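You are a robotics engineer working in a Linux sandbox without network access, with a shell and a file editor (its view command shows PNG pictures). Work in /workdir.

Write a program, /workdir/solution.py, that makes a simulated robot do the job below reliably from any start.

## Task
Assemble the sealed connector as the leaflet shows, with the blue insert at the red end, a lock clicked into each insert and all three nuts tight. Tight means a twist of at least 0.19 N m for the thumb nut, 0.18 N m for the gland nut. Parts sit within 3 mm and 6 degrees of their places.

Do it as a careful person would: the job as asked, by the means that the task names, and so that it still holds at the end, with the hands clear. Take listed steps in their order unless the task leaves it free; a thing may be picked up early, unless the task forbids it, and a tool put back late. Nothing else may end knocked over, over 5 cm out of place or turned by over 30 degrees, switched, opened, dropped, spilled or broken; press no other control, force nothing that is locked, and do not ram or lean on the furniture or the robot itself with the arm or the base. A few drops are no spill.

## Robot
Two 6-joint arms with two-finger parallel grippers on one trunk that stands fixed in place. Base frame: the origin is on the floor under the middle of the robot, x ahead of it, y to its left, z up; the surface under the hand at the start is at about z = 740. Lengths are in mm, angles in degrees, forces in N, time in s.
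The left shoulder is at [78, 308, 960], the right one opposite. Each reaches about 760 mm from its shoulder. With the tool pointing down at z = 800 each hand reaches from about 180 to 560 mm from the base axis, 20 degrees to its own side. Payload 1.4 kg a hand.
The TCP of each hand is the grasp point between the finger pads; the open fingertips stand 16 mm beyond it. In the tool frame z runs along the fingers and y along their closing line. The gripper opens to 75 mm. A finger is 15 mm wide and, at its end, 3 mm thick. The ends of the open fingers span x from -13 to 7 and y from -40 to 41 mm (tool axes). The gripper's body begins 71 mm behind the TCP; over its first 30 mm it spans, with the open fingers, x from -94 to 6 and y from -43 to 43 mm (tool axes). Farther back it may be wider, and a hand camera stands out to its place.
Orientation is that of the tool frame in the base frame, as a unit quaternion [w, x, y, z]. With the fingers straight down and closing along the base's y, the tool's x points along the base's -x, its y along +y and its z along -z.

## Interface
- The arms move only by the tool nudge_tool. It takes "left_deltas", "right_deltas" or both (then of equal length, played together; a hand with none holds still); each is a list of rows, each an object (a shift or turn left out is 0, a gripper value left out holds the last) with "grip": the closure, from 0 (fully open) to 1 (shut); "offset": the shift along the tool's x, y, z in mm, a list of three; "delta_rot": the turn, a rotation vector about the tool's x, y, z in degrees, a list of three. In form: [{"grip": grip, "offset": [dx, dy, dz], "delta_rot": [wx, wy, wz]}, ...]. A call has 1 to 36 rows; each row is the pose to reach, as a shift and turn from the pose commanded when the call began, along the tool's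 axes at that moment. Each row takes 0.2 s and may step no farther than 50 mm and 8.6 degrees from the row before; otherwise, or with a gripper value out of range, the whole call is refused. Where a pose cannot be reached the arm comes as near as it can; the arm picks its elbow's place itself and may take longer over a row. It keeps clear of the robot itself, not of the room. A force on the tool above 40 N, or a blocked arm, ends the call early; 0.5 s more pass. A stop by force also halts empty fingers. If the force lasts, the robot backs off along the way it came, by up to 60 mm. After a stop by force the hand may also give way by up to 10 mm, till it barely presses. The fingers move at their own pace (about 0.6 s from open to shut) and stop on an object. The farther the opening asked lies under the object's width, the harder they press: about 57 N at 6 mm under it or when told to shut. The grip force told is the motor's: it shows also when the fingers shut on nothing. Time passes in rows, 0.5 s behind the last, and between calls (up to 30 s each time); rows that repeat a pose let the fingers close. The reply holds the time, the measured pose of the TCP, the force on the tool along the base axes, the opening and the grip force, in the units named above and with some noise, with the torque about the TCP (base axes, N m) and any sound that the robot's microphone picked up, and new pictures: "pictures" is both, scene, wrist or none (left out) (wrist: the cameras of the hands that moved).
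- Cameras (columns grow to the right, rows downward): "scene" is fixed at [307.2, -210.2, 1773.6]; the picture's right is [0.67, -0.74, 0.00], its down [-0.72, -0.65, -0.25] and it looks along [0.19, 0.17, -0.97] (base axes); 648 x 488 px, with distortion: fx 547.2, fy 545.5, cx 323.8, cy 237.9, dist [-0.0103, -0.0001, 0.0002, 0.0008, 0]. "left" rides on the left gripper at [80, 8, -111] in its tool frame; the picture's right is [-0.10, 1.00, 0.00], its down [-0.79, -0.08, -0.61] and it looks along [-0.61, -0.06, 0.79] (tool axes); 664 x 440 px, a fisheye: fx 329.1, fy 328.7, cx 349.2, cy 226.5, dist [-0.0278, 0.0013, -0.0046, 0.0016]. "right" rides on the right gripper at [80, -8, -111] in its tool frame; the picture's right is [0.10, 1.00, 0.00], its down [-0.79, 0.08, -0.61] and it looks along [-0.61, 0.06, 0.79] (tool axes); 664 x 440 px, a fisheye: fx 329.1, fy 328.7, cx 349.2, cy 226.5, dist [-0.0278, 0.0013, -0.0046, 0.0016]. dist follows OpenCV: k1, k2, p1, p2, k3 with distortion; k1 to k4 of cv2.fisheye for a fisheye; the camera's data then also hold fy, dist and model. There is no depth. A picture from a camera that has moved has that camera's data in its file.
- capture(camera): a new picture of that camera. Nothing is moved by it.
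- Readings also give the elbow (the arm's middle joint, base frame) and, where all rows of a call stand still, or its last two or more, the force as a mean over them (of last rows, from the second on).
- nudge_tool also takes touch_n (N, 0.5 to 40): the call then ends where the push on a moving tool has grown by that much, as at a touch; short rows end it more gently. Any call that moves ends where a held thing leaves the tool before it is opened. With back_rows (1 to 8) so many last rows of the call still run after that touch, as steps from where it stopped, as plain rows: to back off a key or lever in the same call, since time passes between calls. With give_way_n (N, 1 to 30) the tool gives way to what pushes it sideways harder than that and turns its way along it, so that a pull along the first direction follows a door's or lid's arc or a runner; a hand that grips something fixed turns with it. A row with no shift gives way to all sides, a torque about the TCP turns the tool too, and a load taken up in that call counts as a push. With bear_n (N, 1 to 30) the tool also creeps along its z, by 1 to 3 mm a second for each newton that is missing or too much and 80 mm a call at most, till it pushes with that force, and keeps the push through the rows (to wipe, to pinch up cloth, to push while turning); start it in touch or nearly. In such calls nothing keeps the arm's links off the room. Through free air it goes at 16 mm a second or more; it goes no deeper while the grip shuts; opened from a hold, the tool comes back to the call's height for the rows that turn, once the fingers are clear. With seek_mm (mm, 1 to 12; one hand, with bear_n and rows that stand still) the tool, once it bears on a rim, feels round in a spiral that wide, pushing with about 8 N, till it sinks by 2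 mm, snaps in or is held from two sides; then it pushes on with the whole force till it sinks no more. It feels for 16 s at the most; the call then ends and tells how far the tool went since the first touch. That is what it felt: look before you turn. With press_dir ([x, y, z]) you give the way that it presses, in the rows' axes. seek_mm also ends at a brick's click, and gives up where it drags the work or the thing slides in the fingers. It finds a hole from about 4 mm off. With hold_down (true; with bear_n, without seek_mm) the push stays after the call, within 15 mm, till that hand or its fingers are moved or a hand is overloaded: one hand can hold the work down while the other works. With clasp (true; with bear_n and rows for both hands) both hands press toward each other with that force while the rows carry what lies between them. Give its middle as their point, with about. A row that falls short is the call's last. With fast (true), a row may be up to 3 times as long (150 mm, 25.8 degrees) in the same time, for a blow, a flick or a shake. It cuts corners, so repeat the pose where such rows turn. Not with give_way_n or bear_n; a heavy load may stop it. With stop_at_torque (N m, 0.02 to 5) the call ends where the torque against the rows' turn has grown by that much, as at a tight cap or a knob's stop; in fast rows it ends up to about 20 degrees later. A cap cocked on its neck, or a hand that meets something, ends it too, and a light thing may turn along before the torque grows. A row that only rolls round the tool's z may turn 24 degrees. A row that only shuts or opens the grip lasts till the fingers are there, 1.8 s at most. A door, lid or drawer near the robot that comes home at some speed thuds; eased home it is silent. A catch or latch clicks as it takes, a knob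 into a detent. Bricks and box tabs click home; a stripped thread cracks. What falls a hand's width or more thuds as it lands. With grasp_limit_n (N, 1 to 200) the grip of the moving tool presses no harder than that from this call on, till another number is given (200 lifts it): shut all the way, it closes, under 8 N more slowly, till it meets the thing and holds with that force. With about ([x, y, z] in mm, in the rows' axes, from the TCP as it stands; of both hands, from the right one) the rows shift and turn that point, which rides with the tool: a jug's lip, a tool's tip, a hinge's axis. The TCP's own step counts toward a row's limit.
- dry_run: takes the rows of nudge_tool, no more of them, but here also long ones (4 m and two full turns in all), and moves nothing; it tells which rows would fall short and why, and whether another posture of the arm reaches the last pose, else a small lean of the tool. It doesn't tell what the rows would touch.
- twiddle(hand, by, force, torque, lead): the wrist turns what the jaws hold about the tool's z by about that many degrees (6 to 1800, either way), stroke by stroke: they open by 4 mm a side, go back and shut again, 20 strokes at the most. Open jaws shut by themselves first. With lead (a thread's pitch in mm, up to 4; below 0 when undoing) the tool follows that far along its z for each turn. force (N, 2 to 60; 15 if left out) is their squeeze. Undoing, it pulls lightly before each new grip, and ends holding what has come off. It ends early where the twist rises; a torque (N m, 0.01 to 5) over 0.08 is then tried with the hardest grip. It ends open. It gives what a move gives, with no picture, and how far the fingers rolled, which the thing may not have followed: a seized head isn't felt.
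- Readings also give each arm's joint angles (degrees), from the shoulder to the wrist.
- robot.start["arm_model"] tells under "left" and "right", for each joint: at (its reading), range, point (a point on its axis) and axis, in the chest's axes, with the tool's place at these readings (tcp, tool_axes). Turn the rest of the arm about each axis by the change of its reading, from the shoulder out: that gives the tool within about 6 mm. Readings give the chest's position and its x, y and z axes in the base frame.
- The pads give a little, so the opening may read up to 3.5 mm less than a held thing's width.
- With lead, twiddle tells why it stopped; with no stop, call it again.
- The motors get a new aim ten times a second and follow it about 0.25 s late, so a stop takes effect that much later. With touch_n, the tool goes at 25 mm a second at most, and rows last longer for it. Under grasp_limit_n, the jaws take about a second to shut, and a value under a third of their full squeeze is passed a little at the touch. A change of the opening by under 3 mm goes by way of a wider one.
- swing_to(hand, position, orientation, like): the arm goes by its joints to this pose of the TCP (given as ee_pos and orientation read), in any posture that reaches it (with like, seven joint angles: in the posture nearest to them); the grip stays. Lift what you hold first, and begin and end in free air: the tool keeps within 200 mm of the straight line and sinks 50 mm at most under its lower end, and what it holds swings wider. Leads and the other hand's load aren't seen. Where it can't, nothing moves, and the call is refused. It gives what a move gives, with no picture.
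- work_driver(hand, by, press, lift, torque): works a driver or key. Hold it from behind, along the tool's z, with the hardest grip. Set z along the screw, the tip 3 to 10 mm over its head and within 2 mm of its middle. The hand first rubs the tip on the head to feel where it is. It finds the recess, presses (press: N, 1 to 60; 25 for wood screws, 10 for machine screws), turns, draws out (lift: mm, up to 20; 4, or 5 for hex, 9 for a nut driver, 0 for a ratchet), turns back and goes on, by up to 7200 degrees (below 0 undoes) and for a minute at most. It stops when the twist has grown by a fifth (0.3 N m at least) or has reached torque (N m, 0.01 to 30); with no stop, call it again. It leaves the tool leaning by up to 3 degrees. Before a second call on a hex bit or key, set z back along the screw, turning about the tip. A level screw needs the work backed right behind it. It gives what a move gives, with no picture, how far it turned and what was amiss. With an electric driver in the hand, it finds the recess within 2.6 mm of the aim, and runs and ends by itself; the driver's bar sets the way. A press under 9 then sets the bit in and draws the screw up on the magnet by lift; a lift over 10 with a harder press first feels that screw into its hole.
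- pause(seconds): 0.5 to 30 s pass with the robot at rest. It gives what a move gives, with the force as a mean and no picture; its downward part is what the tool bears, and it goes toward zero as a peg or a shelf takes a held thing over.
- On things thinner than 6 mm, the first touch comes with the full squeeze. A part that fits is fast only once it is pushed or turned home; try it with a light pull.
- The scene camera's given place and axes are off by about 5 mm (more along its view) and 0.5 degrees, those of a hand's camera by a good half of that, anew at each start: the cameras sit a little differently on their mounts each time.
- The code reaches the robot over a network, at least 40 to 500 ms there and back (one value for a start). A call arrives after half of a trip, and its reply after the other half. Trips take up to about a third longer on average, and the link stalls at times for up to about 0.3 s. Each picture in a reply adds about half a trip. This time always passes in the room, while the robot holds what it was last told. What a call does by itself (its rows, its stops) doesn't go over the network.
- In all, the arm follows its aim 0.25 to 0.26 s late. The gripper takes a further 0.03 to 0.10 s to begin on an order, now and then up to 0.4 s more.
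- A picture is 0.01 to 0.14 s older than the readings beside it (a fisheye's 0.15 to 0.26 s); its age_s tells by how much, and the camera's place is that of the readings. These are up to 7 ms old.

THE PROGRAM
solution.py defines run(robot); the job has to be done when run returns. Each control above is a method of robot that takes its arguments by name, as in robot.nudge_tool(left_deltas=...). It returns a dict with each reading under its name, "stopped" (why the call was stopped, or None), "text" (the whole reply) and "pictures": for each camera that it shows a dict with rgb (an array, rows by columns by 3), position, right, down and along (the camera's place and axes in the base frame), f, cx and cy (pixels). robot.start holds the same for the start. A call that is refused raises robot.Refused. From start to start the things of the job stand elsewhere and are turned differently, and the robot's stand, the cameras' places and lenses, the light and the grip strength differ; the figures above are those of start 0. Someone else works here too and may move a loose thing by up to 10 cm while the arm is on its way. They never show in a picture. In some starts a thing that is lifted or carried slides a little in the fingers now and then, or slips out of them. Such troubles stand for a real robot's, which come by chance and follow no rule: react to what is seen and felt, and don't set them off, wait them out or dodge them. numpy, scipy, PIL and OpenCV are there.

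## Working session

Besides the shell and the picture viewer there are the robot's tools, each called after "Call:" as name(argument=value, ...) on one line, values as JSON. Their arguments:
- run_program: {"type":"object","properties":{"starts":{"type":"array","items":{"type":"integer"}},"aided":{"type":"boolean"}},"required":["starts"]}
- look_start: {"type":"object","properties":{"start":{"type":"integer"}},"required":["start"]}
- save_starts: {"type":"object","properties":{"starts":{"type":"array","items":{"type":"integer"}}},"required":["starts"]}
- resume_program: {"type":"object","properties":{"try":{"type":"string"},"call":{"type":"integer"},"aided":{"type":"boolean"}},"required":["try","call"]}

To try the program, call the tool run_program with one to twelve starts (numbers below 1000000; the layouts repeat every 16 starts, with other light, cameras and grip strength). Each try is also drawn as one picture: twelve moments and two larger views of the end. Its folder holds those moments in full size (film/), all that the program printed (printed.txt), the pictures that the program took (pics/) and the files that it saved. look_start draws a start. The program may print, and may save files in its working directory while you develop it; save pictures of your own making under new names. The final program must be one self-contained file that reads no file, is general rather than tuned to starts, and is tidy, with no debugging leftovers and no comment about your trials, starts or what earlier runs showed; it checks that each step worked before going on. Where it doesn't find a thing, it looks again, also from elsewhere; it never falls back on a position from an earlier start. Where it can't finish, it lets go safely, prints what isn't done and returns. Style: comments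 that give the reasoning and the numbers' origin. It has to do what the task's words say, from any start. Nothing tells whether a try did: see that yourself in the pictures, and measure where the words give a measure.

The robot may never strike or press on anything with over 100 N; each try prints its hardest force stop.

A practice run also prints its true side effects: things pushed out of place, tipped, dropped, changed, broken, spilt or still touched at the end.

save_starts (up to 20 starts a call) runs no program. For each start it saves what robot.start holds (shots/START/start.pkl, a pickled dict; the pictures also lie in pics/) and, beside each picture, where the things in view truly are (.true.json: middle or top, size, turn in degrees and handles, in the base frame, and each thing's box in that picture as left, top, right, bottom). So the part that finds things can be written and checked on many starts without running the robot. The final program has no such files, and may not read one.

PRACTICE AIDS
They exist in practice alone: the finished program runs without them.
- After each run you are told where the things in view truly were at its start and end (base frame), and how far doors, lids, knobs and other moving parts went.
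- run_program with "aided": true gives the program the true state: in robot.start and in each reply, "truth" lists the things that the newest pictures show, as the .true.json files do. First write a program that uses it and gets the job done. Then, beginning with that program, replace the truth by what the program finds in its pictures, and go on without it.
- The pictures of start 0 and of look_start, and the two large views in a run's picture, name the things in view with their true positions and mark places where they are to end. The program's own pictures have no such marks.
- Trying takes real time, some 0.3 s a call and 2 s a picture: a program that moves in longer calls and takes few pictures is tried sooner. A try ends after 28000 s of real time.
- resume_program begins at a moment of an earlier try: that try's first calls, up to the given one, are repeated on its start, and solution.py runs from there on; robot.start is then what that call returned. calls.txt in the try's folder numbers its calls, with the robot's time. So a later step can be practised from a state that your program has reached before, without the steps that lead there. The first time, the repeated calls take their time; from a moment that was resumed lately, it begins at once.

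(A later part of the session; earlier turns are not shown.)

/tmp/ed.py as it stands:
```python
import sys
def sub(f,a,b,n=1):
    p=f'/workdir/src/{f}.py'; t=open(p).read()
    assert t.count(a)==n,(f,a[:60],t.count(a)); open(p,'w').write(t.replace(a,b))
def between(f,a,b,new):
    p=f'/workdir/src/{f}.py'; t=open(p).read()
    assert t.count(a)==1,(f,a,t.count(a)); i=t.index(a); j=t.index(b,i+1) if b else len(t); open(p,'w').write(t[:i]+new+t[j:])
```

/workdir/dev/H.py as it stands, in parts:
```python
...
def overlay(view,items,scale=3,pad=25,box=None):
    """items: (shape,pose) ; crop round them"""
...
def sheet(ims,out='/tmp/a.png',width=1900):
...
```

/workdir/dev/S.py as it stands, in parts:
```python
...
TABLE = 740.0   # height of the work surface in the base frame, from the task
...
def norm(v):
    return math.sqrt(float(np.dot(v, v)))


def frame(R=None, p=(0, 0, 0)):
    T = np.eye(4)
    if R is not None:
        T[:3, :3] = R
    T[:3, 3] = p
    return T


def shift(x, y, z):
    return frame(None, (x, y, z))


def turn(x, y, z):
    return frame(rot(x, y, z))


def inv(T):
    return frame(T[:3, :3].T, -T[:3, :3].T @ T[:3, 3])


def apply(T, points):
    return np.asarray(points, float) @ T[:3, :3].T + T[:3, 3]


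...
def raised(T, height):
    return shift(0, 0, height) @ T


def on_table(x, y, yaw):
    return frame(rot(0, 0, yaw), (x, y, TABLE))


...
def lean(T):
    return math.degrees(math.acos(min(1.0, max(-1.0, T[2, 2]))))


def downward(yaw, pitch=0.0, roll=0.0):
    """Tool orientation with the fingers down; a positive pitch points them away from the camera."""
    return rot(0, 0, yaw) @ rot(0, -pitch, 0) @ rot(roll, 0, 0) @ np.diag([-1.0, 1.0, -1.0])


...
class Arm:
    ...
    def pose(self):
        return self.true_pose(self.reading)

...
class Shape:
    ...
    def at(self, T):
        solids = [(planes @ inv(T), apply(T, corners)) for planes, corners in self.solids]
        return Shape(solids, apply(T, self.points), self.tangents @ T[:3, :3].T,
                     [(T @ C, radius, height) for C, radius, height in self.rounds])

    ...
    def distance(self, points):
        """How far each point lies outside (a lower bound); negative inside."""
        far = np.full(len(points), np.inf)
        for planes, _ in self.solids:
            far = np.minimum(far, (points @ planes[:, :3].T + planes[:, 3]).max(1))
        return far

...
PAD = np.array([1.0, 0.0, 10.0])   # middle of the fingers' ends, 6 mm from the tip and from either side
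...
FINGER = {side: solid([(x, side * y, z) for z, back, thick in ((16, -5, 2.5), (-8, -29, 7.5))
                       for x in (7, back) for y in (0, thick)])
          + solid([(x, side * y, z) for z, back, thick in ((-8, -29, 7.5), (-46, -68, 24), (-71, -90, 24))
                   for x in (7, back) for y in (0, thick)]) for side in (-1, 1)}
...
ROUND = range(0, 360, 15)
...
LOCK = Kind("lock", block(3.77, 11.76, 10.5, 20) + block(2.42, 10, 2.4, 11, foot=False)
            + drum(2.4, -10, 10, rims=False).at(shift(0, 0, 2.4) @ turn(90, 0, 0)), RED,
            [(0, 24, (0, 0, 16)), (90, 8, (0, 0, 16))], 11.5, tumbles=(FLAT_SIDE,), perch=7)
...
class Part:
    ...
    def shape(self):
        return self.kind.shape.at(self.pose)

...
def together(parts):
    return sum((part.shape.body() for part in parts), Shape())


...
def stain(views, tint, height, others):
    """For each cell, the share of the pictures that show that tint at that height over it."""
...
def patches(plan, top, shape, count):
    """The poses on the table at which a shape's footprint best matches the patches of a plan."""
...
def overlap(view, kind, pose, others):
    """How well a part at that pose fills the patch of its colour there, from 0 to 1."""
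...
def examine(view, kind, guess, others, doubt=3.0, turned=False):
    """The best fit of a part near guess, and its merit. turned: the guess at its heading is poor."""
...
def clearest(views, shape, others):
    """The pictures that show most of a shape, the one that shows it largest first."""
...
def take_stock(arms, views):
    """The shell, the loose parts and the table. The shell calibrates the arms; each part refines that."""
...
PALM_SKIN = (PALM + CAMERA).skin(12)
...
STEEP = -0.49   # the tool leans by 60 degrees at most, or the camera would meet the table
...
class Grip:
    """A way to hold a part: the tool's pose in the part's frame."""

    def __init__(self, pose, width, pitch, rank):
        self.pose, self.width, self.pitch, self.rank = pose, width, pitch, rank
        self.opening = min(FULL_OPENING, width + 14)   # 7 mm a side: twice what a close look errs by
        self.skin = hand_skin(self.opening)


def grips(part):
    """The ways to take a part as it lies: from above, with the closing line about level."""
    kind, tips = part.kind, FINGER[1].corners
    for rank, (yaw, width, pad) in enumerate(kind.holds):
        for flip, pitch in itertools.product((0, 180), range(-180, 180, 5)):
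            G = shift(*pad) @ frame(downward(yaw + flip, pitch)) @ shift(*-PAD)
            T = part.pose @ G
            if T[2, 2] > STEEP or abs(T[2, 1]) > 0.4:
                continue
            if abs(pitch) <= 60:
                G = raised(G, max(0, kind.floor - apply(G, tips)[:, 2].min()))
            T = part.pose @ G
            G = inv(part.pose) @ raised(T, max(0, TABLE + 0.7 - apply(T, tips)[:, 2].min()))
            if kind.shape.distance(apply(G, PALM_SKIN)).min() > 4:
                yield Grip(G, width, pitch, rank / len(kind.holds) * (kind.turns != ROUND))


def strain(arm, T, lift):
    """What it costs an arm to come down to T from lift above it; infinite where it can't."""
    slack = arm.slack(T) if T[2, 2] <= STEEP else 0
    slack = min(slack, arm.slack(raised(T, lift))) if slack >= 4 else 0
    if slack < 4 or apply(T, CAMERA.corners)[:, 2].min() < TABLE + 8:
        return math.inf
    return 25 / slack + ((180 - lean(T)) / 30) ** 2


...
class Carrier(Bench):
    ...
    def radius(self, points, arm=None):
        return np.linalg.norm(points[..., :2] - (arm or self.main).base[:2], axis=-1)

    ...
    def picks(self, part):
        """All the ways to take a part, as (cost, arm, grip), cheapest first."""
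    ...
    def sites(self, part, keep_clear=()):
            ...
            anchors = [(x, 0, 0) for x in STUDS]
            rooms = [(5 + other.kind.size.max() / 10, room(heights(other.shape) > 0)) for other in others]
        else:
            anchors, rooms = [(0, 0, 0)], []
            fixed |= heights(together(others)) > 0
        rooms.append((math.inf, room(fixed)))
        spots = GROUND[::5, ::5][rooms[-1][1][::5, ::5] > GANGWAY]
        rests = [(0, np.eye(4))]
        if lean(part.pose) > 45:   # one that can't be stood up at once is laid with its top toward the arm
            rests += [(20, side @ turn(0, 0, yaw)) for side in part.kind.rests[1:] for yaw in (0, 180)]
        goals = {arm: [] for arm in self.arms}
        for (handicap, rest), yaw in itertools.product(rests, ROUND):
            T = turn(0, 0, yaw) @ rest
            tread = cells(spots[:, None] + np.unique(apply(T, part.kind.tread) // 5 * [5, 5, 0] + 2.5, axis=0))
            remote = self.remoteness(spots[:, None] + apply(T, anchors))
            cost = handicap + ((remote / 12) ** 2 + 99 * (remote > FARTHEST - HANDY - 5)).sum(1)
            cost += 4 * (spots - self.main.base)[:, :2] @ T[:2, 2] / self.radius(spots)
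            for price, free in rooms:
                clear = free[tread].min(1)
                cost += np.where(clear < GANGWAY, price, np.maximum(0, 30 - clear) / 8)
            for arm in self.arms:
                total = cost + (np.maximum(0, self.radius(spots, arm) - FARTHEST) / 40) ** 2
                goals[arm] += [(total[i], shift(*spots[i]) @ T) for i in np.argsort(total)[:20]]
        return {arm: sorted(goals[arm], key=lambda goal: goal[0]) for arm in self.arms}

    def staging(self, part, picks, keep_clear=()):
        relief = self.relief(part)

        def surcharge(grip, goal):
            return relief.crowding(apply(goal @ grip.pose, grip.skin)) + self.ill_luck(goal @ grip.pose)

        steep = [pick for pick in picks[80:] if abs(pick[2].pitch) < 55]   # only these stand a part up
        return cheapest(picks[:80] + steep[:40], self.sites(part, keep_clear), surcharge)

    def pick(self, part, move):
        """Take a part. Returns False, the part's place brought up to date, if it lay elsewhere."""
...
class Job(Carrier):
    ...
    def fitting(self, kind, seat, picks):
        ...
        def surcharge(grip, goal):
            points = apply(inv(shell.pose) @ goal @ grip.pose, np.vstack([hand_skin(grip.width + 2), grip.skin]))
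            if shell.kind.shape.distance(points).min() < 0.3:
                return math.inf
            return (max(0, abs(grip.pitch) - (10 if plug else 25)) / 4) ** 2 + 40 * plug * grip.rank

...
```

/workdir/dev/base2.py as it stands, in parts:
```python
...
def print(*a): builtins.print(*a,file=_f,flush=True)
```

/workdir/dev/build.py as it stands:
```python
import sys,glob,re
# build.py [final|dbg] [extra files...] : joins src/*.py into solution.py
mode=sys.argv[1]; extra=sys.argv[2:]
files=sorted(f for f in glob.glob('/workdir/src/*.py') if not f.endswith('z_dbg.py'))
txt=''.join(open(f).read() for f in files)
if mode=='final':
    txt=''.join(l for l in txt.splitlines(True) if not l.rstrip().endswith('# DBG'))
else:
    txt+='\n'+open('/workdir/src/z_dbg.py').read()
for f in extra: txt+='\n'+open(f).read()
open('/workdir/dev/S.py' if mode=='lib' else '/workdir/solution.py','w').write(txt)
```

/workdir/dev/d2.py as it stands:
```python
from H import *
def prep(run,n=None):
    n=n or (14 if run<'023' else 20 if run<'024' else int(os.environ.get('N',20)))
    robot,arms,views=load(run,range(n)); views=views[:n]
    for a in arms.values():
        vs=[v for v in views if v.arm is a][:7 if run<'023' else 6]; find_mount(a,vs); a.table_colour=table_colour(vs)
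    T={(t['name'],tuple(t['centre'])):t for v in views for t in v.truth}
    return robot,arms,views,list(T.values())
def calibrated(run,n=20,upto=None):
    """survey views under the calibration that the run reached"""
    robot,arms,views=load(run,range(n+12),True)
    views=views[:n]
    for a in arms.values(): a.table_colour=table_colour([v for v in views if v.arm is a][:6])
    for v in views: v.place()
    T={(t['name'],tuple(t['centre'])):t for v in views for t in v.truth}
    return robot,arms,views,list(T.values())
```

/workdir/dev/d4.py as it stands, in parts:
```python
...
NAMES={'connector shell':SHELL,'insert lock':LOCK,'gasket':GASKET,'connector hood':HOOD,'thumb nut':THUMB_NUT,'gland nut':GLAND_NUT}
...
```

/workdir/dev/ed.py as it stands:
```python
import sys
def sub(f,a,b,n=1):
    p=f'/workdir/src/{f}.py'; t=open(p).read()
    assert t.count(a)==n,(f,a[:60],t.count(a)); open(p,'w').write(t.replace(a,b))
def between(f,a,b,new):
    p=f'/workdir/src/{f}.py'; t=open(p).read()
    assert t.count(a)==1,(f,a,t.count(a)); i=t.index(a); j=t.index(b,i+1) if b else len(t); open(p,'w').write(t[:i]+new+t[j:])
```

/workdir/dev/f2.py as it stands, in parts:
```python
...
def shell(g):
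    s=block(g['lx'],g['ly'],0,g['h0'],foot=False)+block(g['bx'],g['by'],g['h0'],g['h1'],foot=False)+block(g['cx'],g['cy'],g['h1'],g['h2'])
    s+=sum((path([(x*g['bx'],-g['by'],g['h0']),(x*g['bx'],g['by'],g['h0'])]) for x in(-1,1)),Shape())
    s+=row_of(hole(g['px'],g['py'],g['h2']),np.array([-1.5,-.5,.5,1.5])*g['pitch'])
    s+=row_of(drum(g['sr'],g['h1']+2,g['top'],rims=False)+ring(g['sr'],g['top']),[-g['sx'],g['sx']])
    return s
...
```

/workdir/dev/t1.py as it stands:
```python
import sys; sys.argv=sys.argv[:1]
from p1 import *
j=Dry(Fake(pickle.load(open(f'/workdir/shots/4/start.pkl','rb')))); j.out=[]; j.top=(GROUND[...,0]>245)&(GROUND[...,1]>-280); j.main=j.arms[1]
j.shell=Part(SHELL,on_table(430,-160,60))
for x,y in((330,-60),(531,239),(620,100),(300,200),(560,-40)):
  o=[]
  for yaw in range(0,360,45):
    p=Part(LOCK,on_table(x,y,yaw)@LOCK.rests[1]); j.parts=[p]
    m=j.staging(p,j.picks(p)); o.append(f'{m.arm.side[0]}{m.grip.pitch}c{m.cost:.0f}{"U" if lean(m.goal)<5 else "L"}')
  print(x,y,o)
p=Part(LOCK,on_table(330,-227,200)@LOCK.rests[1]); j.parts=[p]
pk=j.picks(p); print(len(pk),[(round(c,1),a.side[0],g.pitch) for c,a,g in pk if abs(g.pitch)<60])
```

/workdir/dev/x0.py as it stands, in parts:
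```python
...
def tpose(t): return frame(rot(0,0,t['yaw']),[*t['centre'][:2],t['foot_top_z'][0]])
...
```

```bash
cd /workdir/dev; export OMP_NUM_THREADS=1; python - <<'E'
from ed import *
between('h_plan','def grips(','def strain','''def grips(part):
    """The ways to take a part as it lies: from above, with the closing line about level."""
    kind, tips = part.kind, FINGER[1].corners
    holds = [(shift(*pad) @ turn(0, 0, yaw), width) for yaw, width, pad in kind.holds]
    if lean(part.pose) > 45:   # one that lies may also be taken from end to end
        holds.append((shift(*kind.middle) @ turn(90, 0, 0), kind.size[2]))
        holds.append((shift(*kind.middle) @ turn(90, 0, 0) @ turn(0, 90, 0), kind.size[2]))
    for rank, (pad, width) in enumerate(holds):
        for flip, angle in itertools.product((0, 180), range(-180, 180, 5)):
            G = pad @ frame(downward(flip, angle)) @ shift(*-PAD)
            T, pitch = part.pose @ G, round(180 - lean(G))
            if T[2, 2] > STEEP or abs(T[2, 1]) > 0.4:
                continue
            if pitch <= 60:
                G = raised(G, max(0, kind.floor - apply(G, tips)[:, 2].min()))
            T = part.pose @ G
            G = inv(part.pose) @ raised(T, max(0, TABLE + 0.7 - apply(T, tips)[:, 2].min()))
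            if kind.shape.distance(apply(G, PALM_SKIN)).min() > 4:
                yield Grip(G, width, pitch, rank / len(holds) * (kind.turns != ROUND))


''')
sub('h_plan','''        holds.append((shift(*kind.middle) @ turn(90, 0, 0) @ turn(0, 90, 0), kind.size[2]))
''','')
sub('h_plan','''"""A way to hold a part: the tool's pose in the part's frame."""''','''"""A way to hold a part: the tool's pose in the part's frame, and its angle to the part's axis."""''')
sub('j_carry','abs(pick[2].pitch)','pick[2].pitch')
sub('k_job','abs(grip.pitch)','grip.pitch')
E
sed -i 's/m=j.staging(p,j.picks(p)); o.append(\(.*\))$/m=j.staging(p,j.picks(p)); o.append(\1 if m.arm else "-")/' t1.py; cat >> t1.py <<'E'
for yaw in range(0,360,30):
    p=Part(LOCK,on_table(330,-227,yaw)@LOCK.rests[1]); j.parts=[p]; m=j.staging(p,j.picks(p)); print(yaw,p.pose[:2,2].round(1),m.grip.pitch,round(m.cost),end=' | ')
E
python t1.py
```

```text
330 -60 ['l95c17L', 'l45c6U', 'l45c6U', 'r45c6U', 'l45c9U', 'r45c6U', 'r45c6U', 'r50c11U']
531 239 ['l100c18L', 'l100c18L', 'l50c6U', 'l45c6U', 'l45c6U', 'l45c6U', 'l60c9U', 'l100c18L']
620 100 ['l125c20L', 'l90c25L', 'l90c25L', 'l45c6U', 'l45c6U', 'l30c9U', 'l90c21L', 'l125c20L']
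300 200 ['l50c9U', 'l50c6U', 'l45c6U', 'l95c17L', 'l95c17L', 'l95c17L', 'r45c5U', 'r50c7U']
560 -40 ['r90c21L', 'l90c25L', 'l45c8U', 'l45c6U', 'r45c5U', 'r60c6U', 'r45c6U', 'l125c20L']
59 []
0 [1. 0.] 90 18 | 30 [0.9 0.5] 90 18 | 60 [0.5 0.9] 45 8 | 90 [0. 1.] 50 6 | 120 [-0.5  0.9] 45 6 | 150 [-0.9  0.5] 50 9 | 180 [-1.  0.] 50 8 | 210 [-0.9 -0.5] 80 17 | 240 [-0.5 -0.9] 45 6 | 270 [-0. -1.] 45 6 | 300 [ 0.5 -0.9] 50 6 | 330 [ 0.9 -0.5] 90 18 | 
```

```bash
cd /workdir/dev; export OMP_NUM_THREADS=1; python - <<'E'
from ed import *
sub('j_carry','cost += 4 * (spots - self.main.base)[:, :2] @ T[:2, 2] / self.radius(spots)','cost += 6 * np.abs((spots - self.main.base)[:, :2] @ T[:2, 2]) / self.radius(spots)')
sub('j_carry',"is laid with its top toward the arm","is laid across the arm's reach")
E
python p1.py 4 | cut -c1-400; (python d4.py 005_start0 005_start4 > /tmp/o1 2>&1 & sleep 2; python d4.py 023_start2 023_start4 > /tmp/o2 2>&1; wait); cat /tmp/o1 /tmp/o2; python build.py dbg
```

```text
4 she:r15w56c8>(450,-160) blu:l20w30c4>(300,40) whi:l5w19c4>(300,50) gre:l25w19c4>(300,-10) yel:l10w19c4>(300,50) loc:l45w24c8>(300,-80) loc:l5w24c3>(300,10) loc:l25w8c4>(300,-20) loc:l90w20c24>(299,55) loc:r95w24c22>(333,-240) loc:l45w24c9>(300,60) loc:r10w24c2 hoo:r20w52c2 thu:r10w26c2 thu:r25w26c3 gla:r10w34c2 8
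005_start0 13 med [7.8 0.1 0.2 0. ] bad [('shell', 8.0, 0.0, 0.0, 0.0), ('hood', 8.0, 1.0, 1.0, 0.0), ('blue insert', 7.0, 0.0, 0.0, 0.0), ('white insert', 8.0, 0.0, 0.0, 0.0), ('green insert', 7.0, 0.0, 0.0, 0.0), ('yellow insert', 8.0, 0.0, 0.0, 0.0), ('gland nut', 9.0, 0.0, 0.0, 0.0), ('gasket', 8.0, 1.0, 0.0, 0.0), ('thumb nut', 9.0, 0.0, 0.0, 0.0), ('thumb nut', 8.0, 0.0, 0.0, 0.0), ('lock', 7.0, 0.0, 0.0, 0.0), ('lock', 8.0, 1.0, 2.0, 0.0), ('lock', 7.0, 0.0, 2.0, 0.0), ('lock', 9.0, 1.0, 1.0, 0.0)] miss [] 42
    top [ 286. -380.] 558.0    hoo:0.92 blu:0.93 whi:0.94,0.26 gre:0.93 yel:0.95 gla:0.66,0.38 gas:0.95 thu:0.93,0.91 loc:0.9,0.82,0.82,0.81,0.6
005_start4 12 med [2.  0.2 0.1 0. ] bad [] miss [('insert lock', [523.0, 243.0, 744.0])] 41
    top [ 246. -282.] 558.0    hoo:0.95 blu:0.96 whi:0.92,0.38 gre:0.9 yel:0.94 gla:0.69,0.36 gas:0.84,0.38 thu:0.91,0.89 loc:0.87,0.83,0.72,0.53,0.38
023_start2 10 med [12.4  0.2  0.3  0.1] bad [('shell', 12.0, 0.0, 1.0, 0.0), ('hood', 12.0, 0.0, 0.0, 0.0), ('blue insert', 12.0, 0.0, 0.0, 0.0), ('green insert', 12.0, 0.0, 0.0, 0.0), ('yellow insert', 13.0, 0.0, 0.0, 0.0), ('gasket', 9.0, 6.0, 0.0, 0.0), ('thumb nut', 13.0, 0.0, 0.0, 0.0), ('lock', 13.0, 0.0, 0.0, 0.0), ('lock', 13.0, 0.0, 0.0, 0.0), ('lock', 12.0, 1.0, 1.0, 0.0), ('lock', 23.0, 4.0, 5.0, 0.0)] miss [('white contact insert', [326.0, 2.0, 758.0]), ('thumb nut', [292.0, -343.0, 747.0]), ('gland nut', [323.0, -269.0, 749.0])] 62
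    top [ 248. -380.] 558.0    hoo:0.88 blu:0.95 whi:0.49,0.46 gre:0.93 yel:0.99 gla:0.34,0.32 gas:0.85 thu:0.9,0.48,0.35 loc:0.91,0.89,0.74,0.66,0.56
023_start4 13 med [1.1 0.2 0.1 0.1] bad [] miss [] 46
    top [ 244. -284.] 558.0    hoo:0.91 blu:0.97 whi:0.89,0.39 gre:0.91 yel:0.94 gla:0.69,0.32 gas:0.86 thu:0.91,0.85 loc:0.89,0.84,0.82,0.81
```

```bash
cd /workdir/dev; export OMP_NUM_THREADS=1; cat > e9.py <<'E'
from d4 import *
# e9.py run name-substring... : best views of true parts after calibration
S.log=lambda *a:None
ims=[]
for arg in sys.argv[1:]:
  run,names=arg.split(':')
  robot,arms,views,T=prep(run); shell,parts,top=take_stock(list(arms.values()),views)
  off=shell.pose[:3,3]-tpose([t for t in T if 'shell' in t['name']][0])[:3,3]; off[2]=0
  for t in T:
    if t['name'] in NAMES and any(n in t['name'] for n in names.split(',')):
        k=NAMES[t['name']]; P=shift(*off)@tpose(t)
        if k is LOCK and t['tilt']<45: continue
        if t['tilt']>45: P=P@k.rests[1]
        oth=together([p for p in [shell]+parts if norm(p.middle-apply(P,k.middle))>15]); o=[]
        pl=stain(views,k.tint,.6*k.size[2],oth); pt=patches(pl,top,k.shape.at(k.rests[int(t['tilt']>45)]),8)
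        for v in clearest(views,k.shape.at(P),oth)[:3]:
            m,Q=examine(v,k,P,oth,3,True); o.append((views.index(v),round(float(m),2),round(float(overlap(v,k,Q,oth)),2)))
            ims.append(overlay(v,[(k.shape,Q)],4,10))
        print(run,t['name'],t['centre'],o,'patch',[round(norm(p[:2,3]-P[:2,3])) for p in pt])
sheet(ims,width=1500)
E
python e9.py 023_start2:white,thumb,gland 005_start4:lock,gland
```

```text
023_start2 white contact insert [326.0, 2.0, 758.0] [(8, 0.95, 0.88), (7, 0.76, 0.84), (1, 0.4, 0.3)] patch [342, 268, 410, 367, 411, 424, 370, 415]
023_start2 thumb nut [293.0, -170.0, 747.0] [(6, 0.85, 0.87), (15, 0.87, 0.75), (2, 0.89, 0.72)] patch [3, 180, 107, 387, 399, 573, 415, 387]
023_start2 thumb nut [292.0, -343.0, 747.0] [(6, 0.8, 0.71), (2, 0.82, 0.55), (0, 0.14, -0.07)] patch [7, 74, 392, 459, 684, 489, 423, 9]
023_start2 gland nut [323.0, -269.0, 749.0] [(6, 0.8, 0.94), (12, 0.8, 0.59), (2, 0.58, 0.38)] patch [81, 3, 352, 399, 607, 425, 489, 370]
005_start4 insert lock [325.0, 255.0, 744.0] [(1, 0.8, 0.85), (8, 0.85, 0.75), (12, 0.72, 0.7)] patch [6, 194]
005_start4 insert lock [523.0, 243.0, 744.0] [(2, 0.71, 0.81), (11, 0.55, 0.46), (9, 0.45, 0.37)] patch [10]
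005_start4 gland nut [290.0, -127.0, 749.0] [(7, 0.68, 0.82), (13, 0.69, 0.58), (5, 0.8, 0.8)] patch [4, 295, 418, 556, 440, 448, 536, 415]
```

View /tmp/a.png

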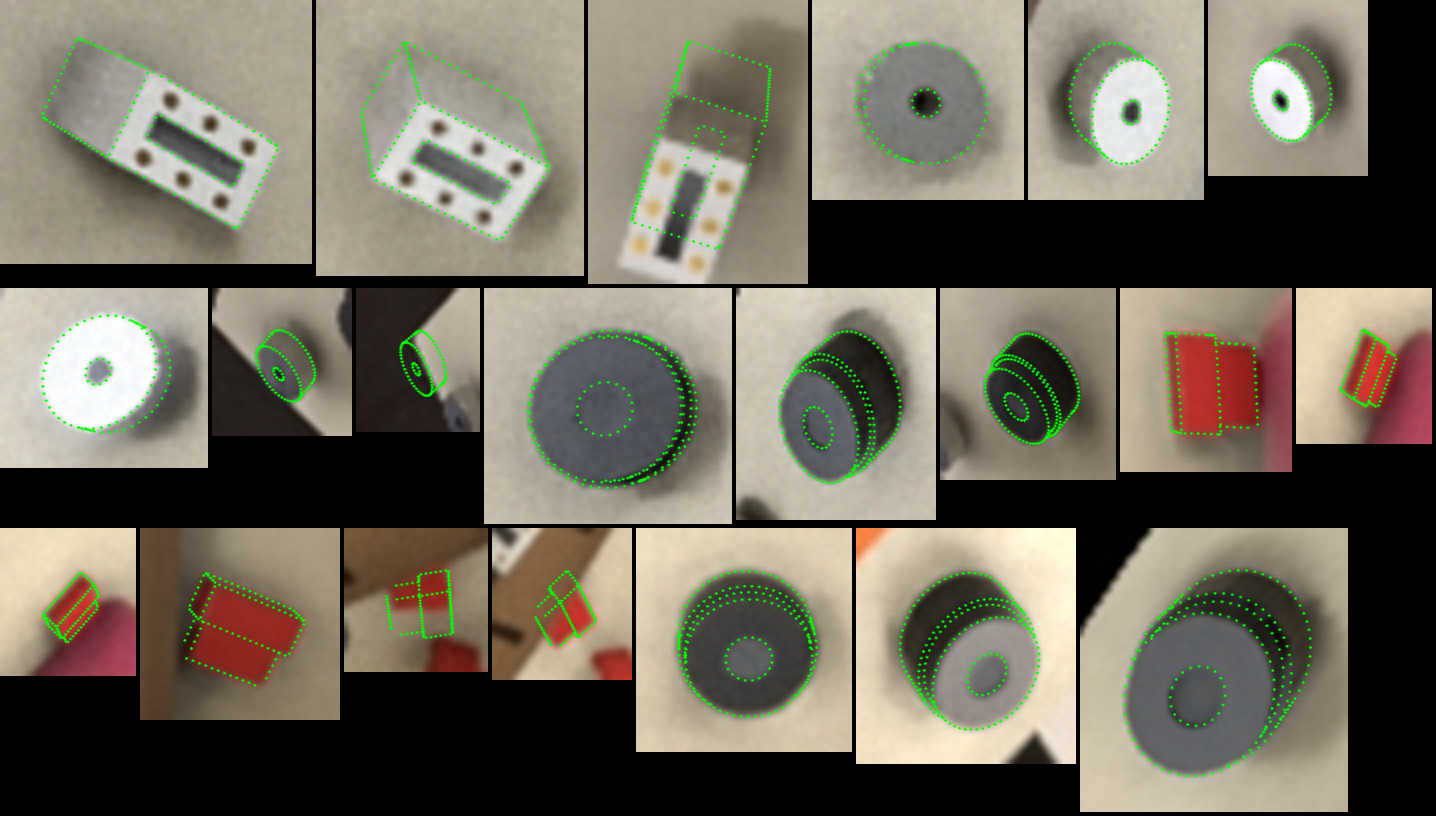

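```bash
cd /workdir; wc src/*.py; cat src/g_find.py
```

```text
  103   397  2516 src/a_geom.py
  170  1104  8594 src/b_arm.py
  127   680  5504 src/c_model.py
   95   888  6068 src/d_parts.py
  259  1710 13620 src/e_view.py
   83   537  4259 src/f_calib.py
  217  1425 10919 src/g_find.py
  107   617  4667 src/h_plan.py
  138   831  6972 src/i_look.py
  210  1259 10708 src/j_carry.py
  355  2210 18367 src/k_job.py
   32   181  1667 src/z_dbg.py
 1896 11839 93861 total


# ---------------------------------------------------------------- finding
# The table within the arms' reach, as a grid of cells.
CORNER, CELL, CELLS = np.array([130.0, -560.0]), 2.0, (330, 560)
GROUND = np.dstack([*(np.indices(CELLS) * CELL + CORNER[:, None, None]), np.full(CELLS, TABLE)])
# Merits: other things stay under the first, a part taken the wrong way up mostly under the
# second in a close picture, and always under the third.
SURE, CLEAR, CERTAIN = 0.55, 0.72, 0.85


class Part:
    def __init__(self, kind, pose):
        self.kind, self.pose, self.doubted = kind, pose, False

    @property
    def shape(self):
        return self.kind.shape.at(self.pose)

    @property
    def middle(self):
        return apply(self.pose, self.kind.middle)


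def together(parts):
    return sum((part.shape.body() for part in parts), Shape())


def table_colour(views):
    """Most of what lies between the two arms is bare table; the brighter half of it is the lit part."""
    points = GROUND[85:235:5, 180:380:5].reshape(-1, 3)
    colours = np.vstack([lookup(view.image, view.project(points))[view.shows(points)] for view in views])
    return np.median(colours[colours[:, 1] >= np.median(colours[:, 1])], 0)


def stain(views, tint, height, others):
    """For each cell, the share of the pictures that show that tint at that height over it."""
    total, weight = np.zeros(CELLS), np.full(CELLS, 1e-9)
    for view in views:
        image = np.where(view.blind | view.cover(others, 2), np.nan, view.coloured(tint))
        values = lookup(image.astype(np.float32), view.project(GROUND + [0, 0, height]))
        near = np.isfinite(values) / np.square(GROUND - view.eye).sum(2)
        total, weight = total + near * np.nan_to_num(values), weight + near
    return (total / weight).astype(np.float32)


def table_top(views):
    """The cells of the table, which stands square to the robot.

    Only near by are its edges set off against the floor; the wall farther out has its colour.
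    """
    def span(shares):   # the stretch that holds most above a share of one third
        total = np.r_[0, np.cumsum(shares - 1 / 3)]
        end = np.argmax(total - np.minimum.accumulate(total))
        return slice(np.argmin(total[:end + 1]), end)

    bare, top = stain(views, BARE, 0, Shape())[:185] > 0.7, np.zeros(CELLS, bool)
    top[span(bare[:, 180:330].mean(1)).start:, span(bare[70:].mean(0))] = True
    return top


def patches(plan, top, shape, count):
    """The poses on the table at which a shape's footprint best matches the patches of a plan."""
    reach = math.ceil(np.abs(shape.corners[:, :2]).max() * 1.2 / CELL) + 5
    best, yaws = np.zeros(CELLS, np.float32), np.zeros(CELLS)
    for yaw in range(0, 180, 5 if reach > 30 else 30):
        tread = np.zeros((2 * reach + 1,) * 2, np.uint8)
        for _, corners in shape.at(turn(0, 0, yaw)).solids:
            outline = ((corners[:, 1::-1] / CELL + reach) * 16).astype(np.int32)
            cv2.fillConvexPoly(tread, cv2.convexHull(outline), 1, shift=4)
        border = cv2.dilate(tread, disc(4)) - tread
        match = top * cv2.filter2D(plan, -1, tread / tread.sum() - 0.8 * border / border.sum())
        best, yaws = np.maximum(best, match), np.where(match > best, yaw, yaws)
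    poses = []
    while len(poses) < count and best.max() > 0.15:
        i, j = np.unravel_index(best.argmax(), CELLS)
        poses.append(on_table(*GROUND[i, j, :2], yaws[i, j]))
        cv2.circle(best, (int(j), int(i)), 2 * reach // 3, 0, -1)
    return poses


def overlap(view, kind, pose, others):
    """How well a part at that pose fills the patch of its colour there, from 0 to 1."""
    shape, seen = kind.shape.at(pose), ~(view.blind | view.cover(others, 2))
    inside, colour = view.cover(shape), view.coloured(kind.tint)
    border = view.cover(shape, 6) & ~view.cover(shape, 2)
    return (colour[inside & seen].sum() / max((inside & seen).sum(), 1)
            - colour[border & seen].sum() / max((border & seen).sum(), 1))


def examine(view, kind, guess, others, doubt=3.0, turned=False):
    """The best fit of a part near guess, and its merit. turned: the guess at its heading is poor."""
    large, lopsided = kind.size.max() > 60, lean(guess) > 45 or kind.tint is MIXED
    tilt = 6 if kind.perch and large else doubt / 4   # the gasket may lie aslant on its holder
    yaw = 0.1 if kind.turns == ROUND else 45 if turned and not large else 3 + 2 * turned
    slide = doubt * (1 + 1.5 * (large and turned))
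    spread = [slide, slide, doubt + kind.perch / 2 * turned, tilt, tilt, yaw]
    middle = shift(*apply(guess, kind.middle))
    starts = [middle @ turn(0, 0, flip) @ inv(middle) @ guess for flip in (0, 180)[:1 + (turned and lopsided)]]
    fits = [locate(view, kind.shape, start, spread, others=others) for start in starts]
    return max(((fit.score * min(1, 0.4 + overlap(view, kind, fit.pose, others)), fit.pose) for fit in fits),
               key=lambda pair: pair[0])


def triangulate(kind, trials):
    """One pose from several (merit, pose, view): each is good to 1.5 mm across its ray, 8 along it."""
    trials = sorted(trials, key=lambda trial: -trial[0])
    pose, weights, pull = trials[0][1], np.zeros((3, 3)), np.zeros(3)
    for merit, other, view in trials:
        middle = apply(other, kind.middle)
        ray = (middle - view.eye) / norm(middle - view.eye)
        if merit > trials[0][0] - 0.25 and norm(middle - apply(pose, kind.middle)) < 15:
            weight = np.eye(3) / 1.5 ** 2 - np.outer(ray, ray) * (1 / 1.5 ** 2 - 1 / 8 ** 2)
            weights, pull = weights + weight, pull + weight @ middle
    return shift(*np.linalg.solve(weights, pull) - apply(pose, kind.middle)) @ pose


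def clearest(views, shape, others):
    """The pictures that show most of a shape, the one that shows it largest first."""
    corners = shape.corners
    points = np.vstack([corners, (corners + corners.mean(0)) / 2])
    shares = [view.shows(points, others).mean() for view in views]
    worth = [share ** 3 / norm(view.eye - corners.mean(0)) for share, view in zip(shares, views)]
    return [views[i] for i in np.argsort(worth)[::-1] if shares[i] > 0.6]


def search(views, kind, others, top=True, count=1, doubt=3.0):
    """(merit, part) for each likely part of a kind, best first: patches of its colour, then their edges."""
    found = []
    for rest in kind.rests:
        perch = kind.perch * (lean(rest) == 0)
        rest = raised(rest, perch / 2)
        shape = kind.shape.at(rest)
        plan = stain(views, kind.tint, 0.6 * shape.corners[:, 2].max(), others)
        for guess in patches(plan, top, shape, count + 4):
            if any(merit > CERTAIN and norm(part.middle[:2] - guess[:2, 3]) < 20 for merit, part in found):
                continue
            trials = [(*examine(view, kind, guess @ rest, others, doubt, turned=True), view)
                      for view in clearest(views, shape.at(guess), others)[:3]]
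            if trials:
                part = Part(kind, triangulate(kind, trials))
                afloat = abs(part.pose[2, 3] - TABLE - rest[2, 3]) - perch / 2 - 1.3 * doubt
                merit = np.mean(sorted(trial[0] for trial in trials)[-2:]) - 0.02 * np.clip(afloat, 0, 5)
                found.append((merit, part))
            if sum(merit > CERTAIN for merit, _ in apart(found)) >= count:
                return apart(found)
    return apart(found)


def apart(found):
    """Of finds that share a place, the best."""
    kept = []
    for merit, part in sorted(found, key=lambda pair: -pair[0]):
        if all(norm(part.middle - other.middle) > 18 for _, other in kept):
            kept.append((merit, part))
    return kept


def carve(views, others):
    """How high unknown things stand over each cell: all space but that through which bare table shows."""
    ground = GROUND[::2, ::2]
    levels = np.arange(2, 60, 4)
    free = np.zeros(levels.shape + ground.shape[:2], bool)
    seen = free.copy()
    for view in views:
        bare = view.coloured(BARE) > 0
        known = view.blind | view.cover(others, 7)
        marks = np.dstack([cv2.erode((bare & ~view.blind).astype(np.uint8), disc(2)), ~bare & ~known])
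        for i, level in enumerate(levels):
            found = lookup(marks, view.project(ground + [0, 0, level])) > 0
            free[i] |= found[..., 0]
            seen[i] |= found[..., 1]
    height = 4.0 * np.cumprod(seen & ~free, 0).sum(0)
    height = cv2.morphologyEx(height.astype(np.float32), cv2.MORPH_OPEN, np.ones((2, 2)))
    return np.kron(height, np.ones((2, 2), np.float32))


def face_red_end(shell, views):
    """The shell's edges are the same either way round; its red end is to be the one at -x."""
    def redness(pose):
        end = apply(pose, [(-82, y, 2) for y in range(-24, 25, 4)])
        return sum(lookup(cv2.dilate(view.coloured(RED), disc(2)), view.project(end))[view.shows(end)].sum()
                   for view in views)
    shell.pose = max(shell.pose, shell.pose @ turn(0, 0, 180), key=redness)


def glimpses(views):
    """Before calibration pictures disagree by centimetres, so each is searched for the shell alone."""
    return [(*pair, view) for view in views for pair in search([view], SHELL, Shape(), doubt=6)[:1]]


def take_stock(arms, views):
    """The shell, the loose parts and the table. The shell calibrates the arms; each part refines that."""
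    found = sorted((glimpse for glimpse in glimpses(views) if glimpse[0] > SURE), key=lambda g: -g[0])
    found = [glimpse for glimpse in found if gap(glimpse[1].pose, found[0][1].pose)[0] < 70]
    if len(found) < 3:
        raise Setback("the shell was not found")
    shell = Part(SHELL, on_table(*found[0][1].pose[:2, 3], heading(found[0][1].pose)))
    sightings, parts = [], []
    for _, part, view in found:
        pose = part.pose @ turn(0, 0, 180 * (gap(part.pose, shell.pose)[1] > 90))
        sightings.append(Sighting(view, shell, Fit([view], SHELL.shape, pose, [5, 5, 5, 3, 3, 3])))
    calibrate(arms, sightings)
    top = table_top(views)
    for kind in [HOOD] + INSERTS + [GLAND_NUT, GASKET, THUMB_NUT, LOCK]:   # the plainest first
        count, others = sum(k is kind for k, _ in STEPS), together([shell] + parts)
        new = search(views, kind, others, top, count)
        log('FOUND', kind.name, [(round(m, 2), *p.pose[:3, 3].round().tolist(), round(lean(p.pose))) for m, p in new[:count + 1]])  # DBG
        new = [part for merit, part in new[:count] if merit > SURE]
        for part in new:
            for view in clearest(views, part.shape, others)[:6 * (lean(part.pose) < 4 and not kind.perch)]:
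                fit = locate(view, kind.shape, part.pose, [3, 3, 3, 0.7, 0.7, 1.5], others=others)
                sightings += [Sighting(view, part, fit)] * (fit.score > 0.65)
        parts += new
        calibrate(arms, sightings, 3)
    face_red_end(shell, views)
    return shell, parts, top
```

```bash
cd /workdir; cat src/i_look.py
```

```text
# ---------------------------------------------------------------- looking round
SIGHT = np.array([-0.33, 0.0, 0.94])   # in the tool frame: the middle of what the fingers leave in view


class Bench:
    """What is known of the table and the things on it, and the looking that keeps it known."""

    def __init__(self, robot):
        self.arms = [Arm(robot, side) for side in ("left", "right")]
        self.shell, self.parts, self.hold = None, [], None
        self.clutter = np.zeros(CELLS, np.float32)
        self.top, self.main, self.parked = None, None, set()
        self.failed, self.chance = [], np.random.default_rng(0)

    def things(self, *but):
        held = self.hold and self.hold.part
        return [part for part in [self.shell] + self.parts if part not in (None, held, *but)]

    def relief(self, *but):
        return Relief(np.maximum(heights(together(self.things(*but))), self.clutter))

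    def load(self, arm):
        """What the hand holds, in its own frame."""
        hold = self.hold
        return hold.part.kind.shape.at(hold.pose) if hold and hold.arm is arm else Shape()

    def travel(self, arm, T, **options):
        for other in set(self.arms) - {arm}:
            self.park(other)
        self.parked.discard(arm)
        self.fly(arm, T, **options)

    def park(self, arm):
        """Beside the robot, out of the other arm's way."""
        if arm not in self.parked:
            self.fly(arm, frame(downward(0), (270, -430 * arm.sign, 985)))
            self.parked.add(arm)

    def fly(self, arm, T, **options):
        """Up, across and down. Lifts fall some 6 mm short and loads sag, hence the wide headroom."""
        points = hand_skin(max(arm.opening, options.get("opening", 0)))
        points, relief = np.vstack([points, self.load(arm).skin(10)]), self.relief()

        def over(P, height):
            P = raised(P, max(0, TABLE + height - apply(P, points)[:, 2].min()))
            return P if arm.slack(P) > 2 else arm.within_reach(P)

        for height in (35, 55, 80, 115, 140):
            A, B = over(arm.pose, height), over(T, height)
            poses = arm.arc(A, B, 15)
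            way = np.vstack([apply(P, points) for P in poses])
            if (not relief.depth(way, 28).any() and way[:, 2].min() > TABLE + 20
                    and min(map(arm.slack, poses)) > 0):
                break
        arm.aim = arm.reading
        if not arm.follow(arm.arc(arm.pose, A, 25) + [A] + arm.arc(A, B) + [B] + arm.arc(B, T, 25), **options):
            raise Setback(f"the {arm.side} arm was stopped on its way")

    def look(self, arm, point, distance=290, yaw=0, roll=0):
        """A list with a picture of a point, from as steeply above as the arm can; empty if it can't."""
        bearing, load = math.degrees(math.atan2(*(point - arm.base)[1::-1])), self.load(arm)
        points = np.vstack([hand_skin(FULL_OPENING), load.skin(10)])
        for pitch in range(-10, 50, 5):
            R = rot(0, 0, bearing) @ rot(0, -pitch, 0) @ rot(roll, 0, 0) @ downward(yaw)
            sight, T = R @ SIGHT, frame(R, point - R @ (arm.mount[:3, 3] + distance * SIGHT))
            lift = max(0, TABLE + STUD_TOP + 25 - apply(T, points)[:, 2].min())
            T = shift(*sight * lift / min(sight[2], -0.3)) @ T
            if arm.slack(T) > 10:
                self.travel(arm, T, look=True, **{} if load.solids else {"opening": FULL_OPENING})
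                view = arm.picture()
                view.load = load
                view.place()
                return [view]
        return []

    def sweep(self, arm, distance=290):
        """Pictures of the arm's half of the table, never twice from quite the same places."""
        spots = np.array([(320, 230), (310, 60), (440, 50), (440, 230), (560, 220), (560, 60)])
        return [view for x, y in spots + self.chance.uniform(-15, 15, spots.shape)
                for view in self.look(arm, np.array([x, -y * arm.sign, TABLE]), distance)]

    def circle(self, arm, point):
        """Pictures of a point in postures that differ enough to tell the arm's errors apart."""
        return [view for yaw, roll in ((-75, 0), (0, 22), (0, -22), (75, 0))
                for view in self.look(arm, point, 240, yaw, roll)]

    def survey(self):
        """Calibrate the arms and find everything."""
        self.shell, self.parts, views = None, [], []
        for arm in self.arms:
            own = self.sweep(arm)
            find_mount(arm, own)
            arm.table_colour = table_colour(own)
            views += own
        guess = max(glimpses(views), key=lambda glimpse: glimpse[0], default=None)
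        if guess:
            views += [view for arm in self.arms[::-1] for view in self.circle(arm, guess[1].pose[:3, 3])]
        self.shell, self.parts, self.top = take_stock(self.arms, views)
        self.clutter = carve(views, together(self.things()))
        for kind in dict(STEPS):   # what is missed now could be knocked over later
            if sum(part.kind is kind for part in self.parts) < sum(k is kind for k, _ in STEPS):
                with contextlib.suppress(Setback):
                    self.parts.append(self.hunt(kind))
        # The arm on the side of the hood and nuts does the fitting.
        late = [part.middle for part in self.parts if part.kind in dict(COVERS + NUTS)]
        self.main = min(self.arms, key=lambda arm: sum(norm(place - arm.base) for place in late))

    def hunt(self, kind, near=None, *but):
        """Look for a part that is not where it was or was never seen: round about, then everywhere."""
        def rounds():
            if near is not None:
                arm = min(self.arms, key=lambda arm: norm(near - arm.base) - 120 * (arm not in self.parked))
                spot = np.r_[near[:2], TABLE]
                yield self.look(arm, spot, 250, -40) + self.look(arm, spot, 250, 40), SURE + 0.1
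                yield self.look(arm, spot, 330) + self.look(arm, spot, 220, 0, 25), SURE + 0.1
            yield [view for arm in self.arms for view in self.sweep(arm, self.chance.uniform(230, 290))], SURE

        views = []
        for more, enough in rounds():
            views += more
            found = search(views, kind, together(self.things(*but)), self.top) if views else []
            log('HUNT', kind.name, [(round(m, 2), *p.pose[:3, 3].round().tolist(), round(lean(p.pose))) for m, p in found[:3]])  # DBG
            if found and found[0][0] > enough:
                part = found[0][1]
                if kind.name == SHELL.name:
                    face_red_end(part, views)
                self.clutter[room(heights(part.shape) > 0) < 6] = 0
                return part
        raise Setback(f"no {kind.name} was found")

    def find_again(self, part):
        try:
            part.pose, part.doubted = self.hunt(part.kind, part.middle, part).pose, True
        except Setback:
            self.parts = [other for other in self.parts if other is not part]
            raise
```

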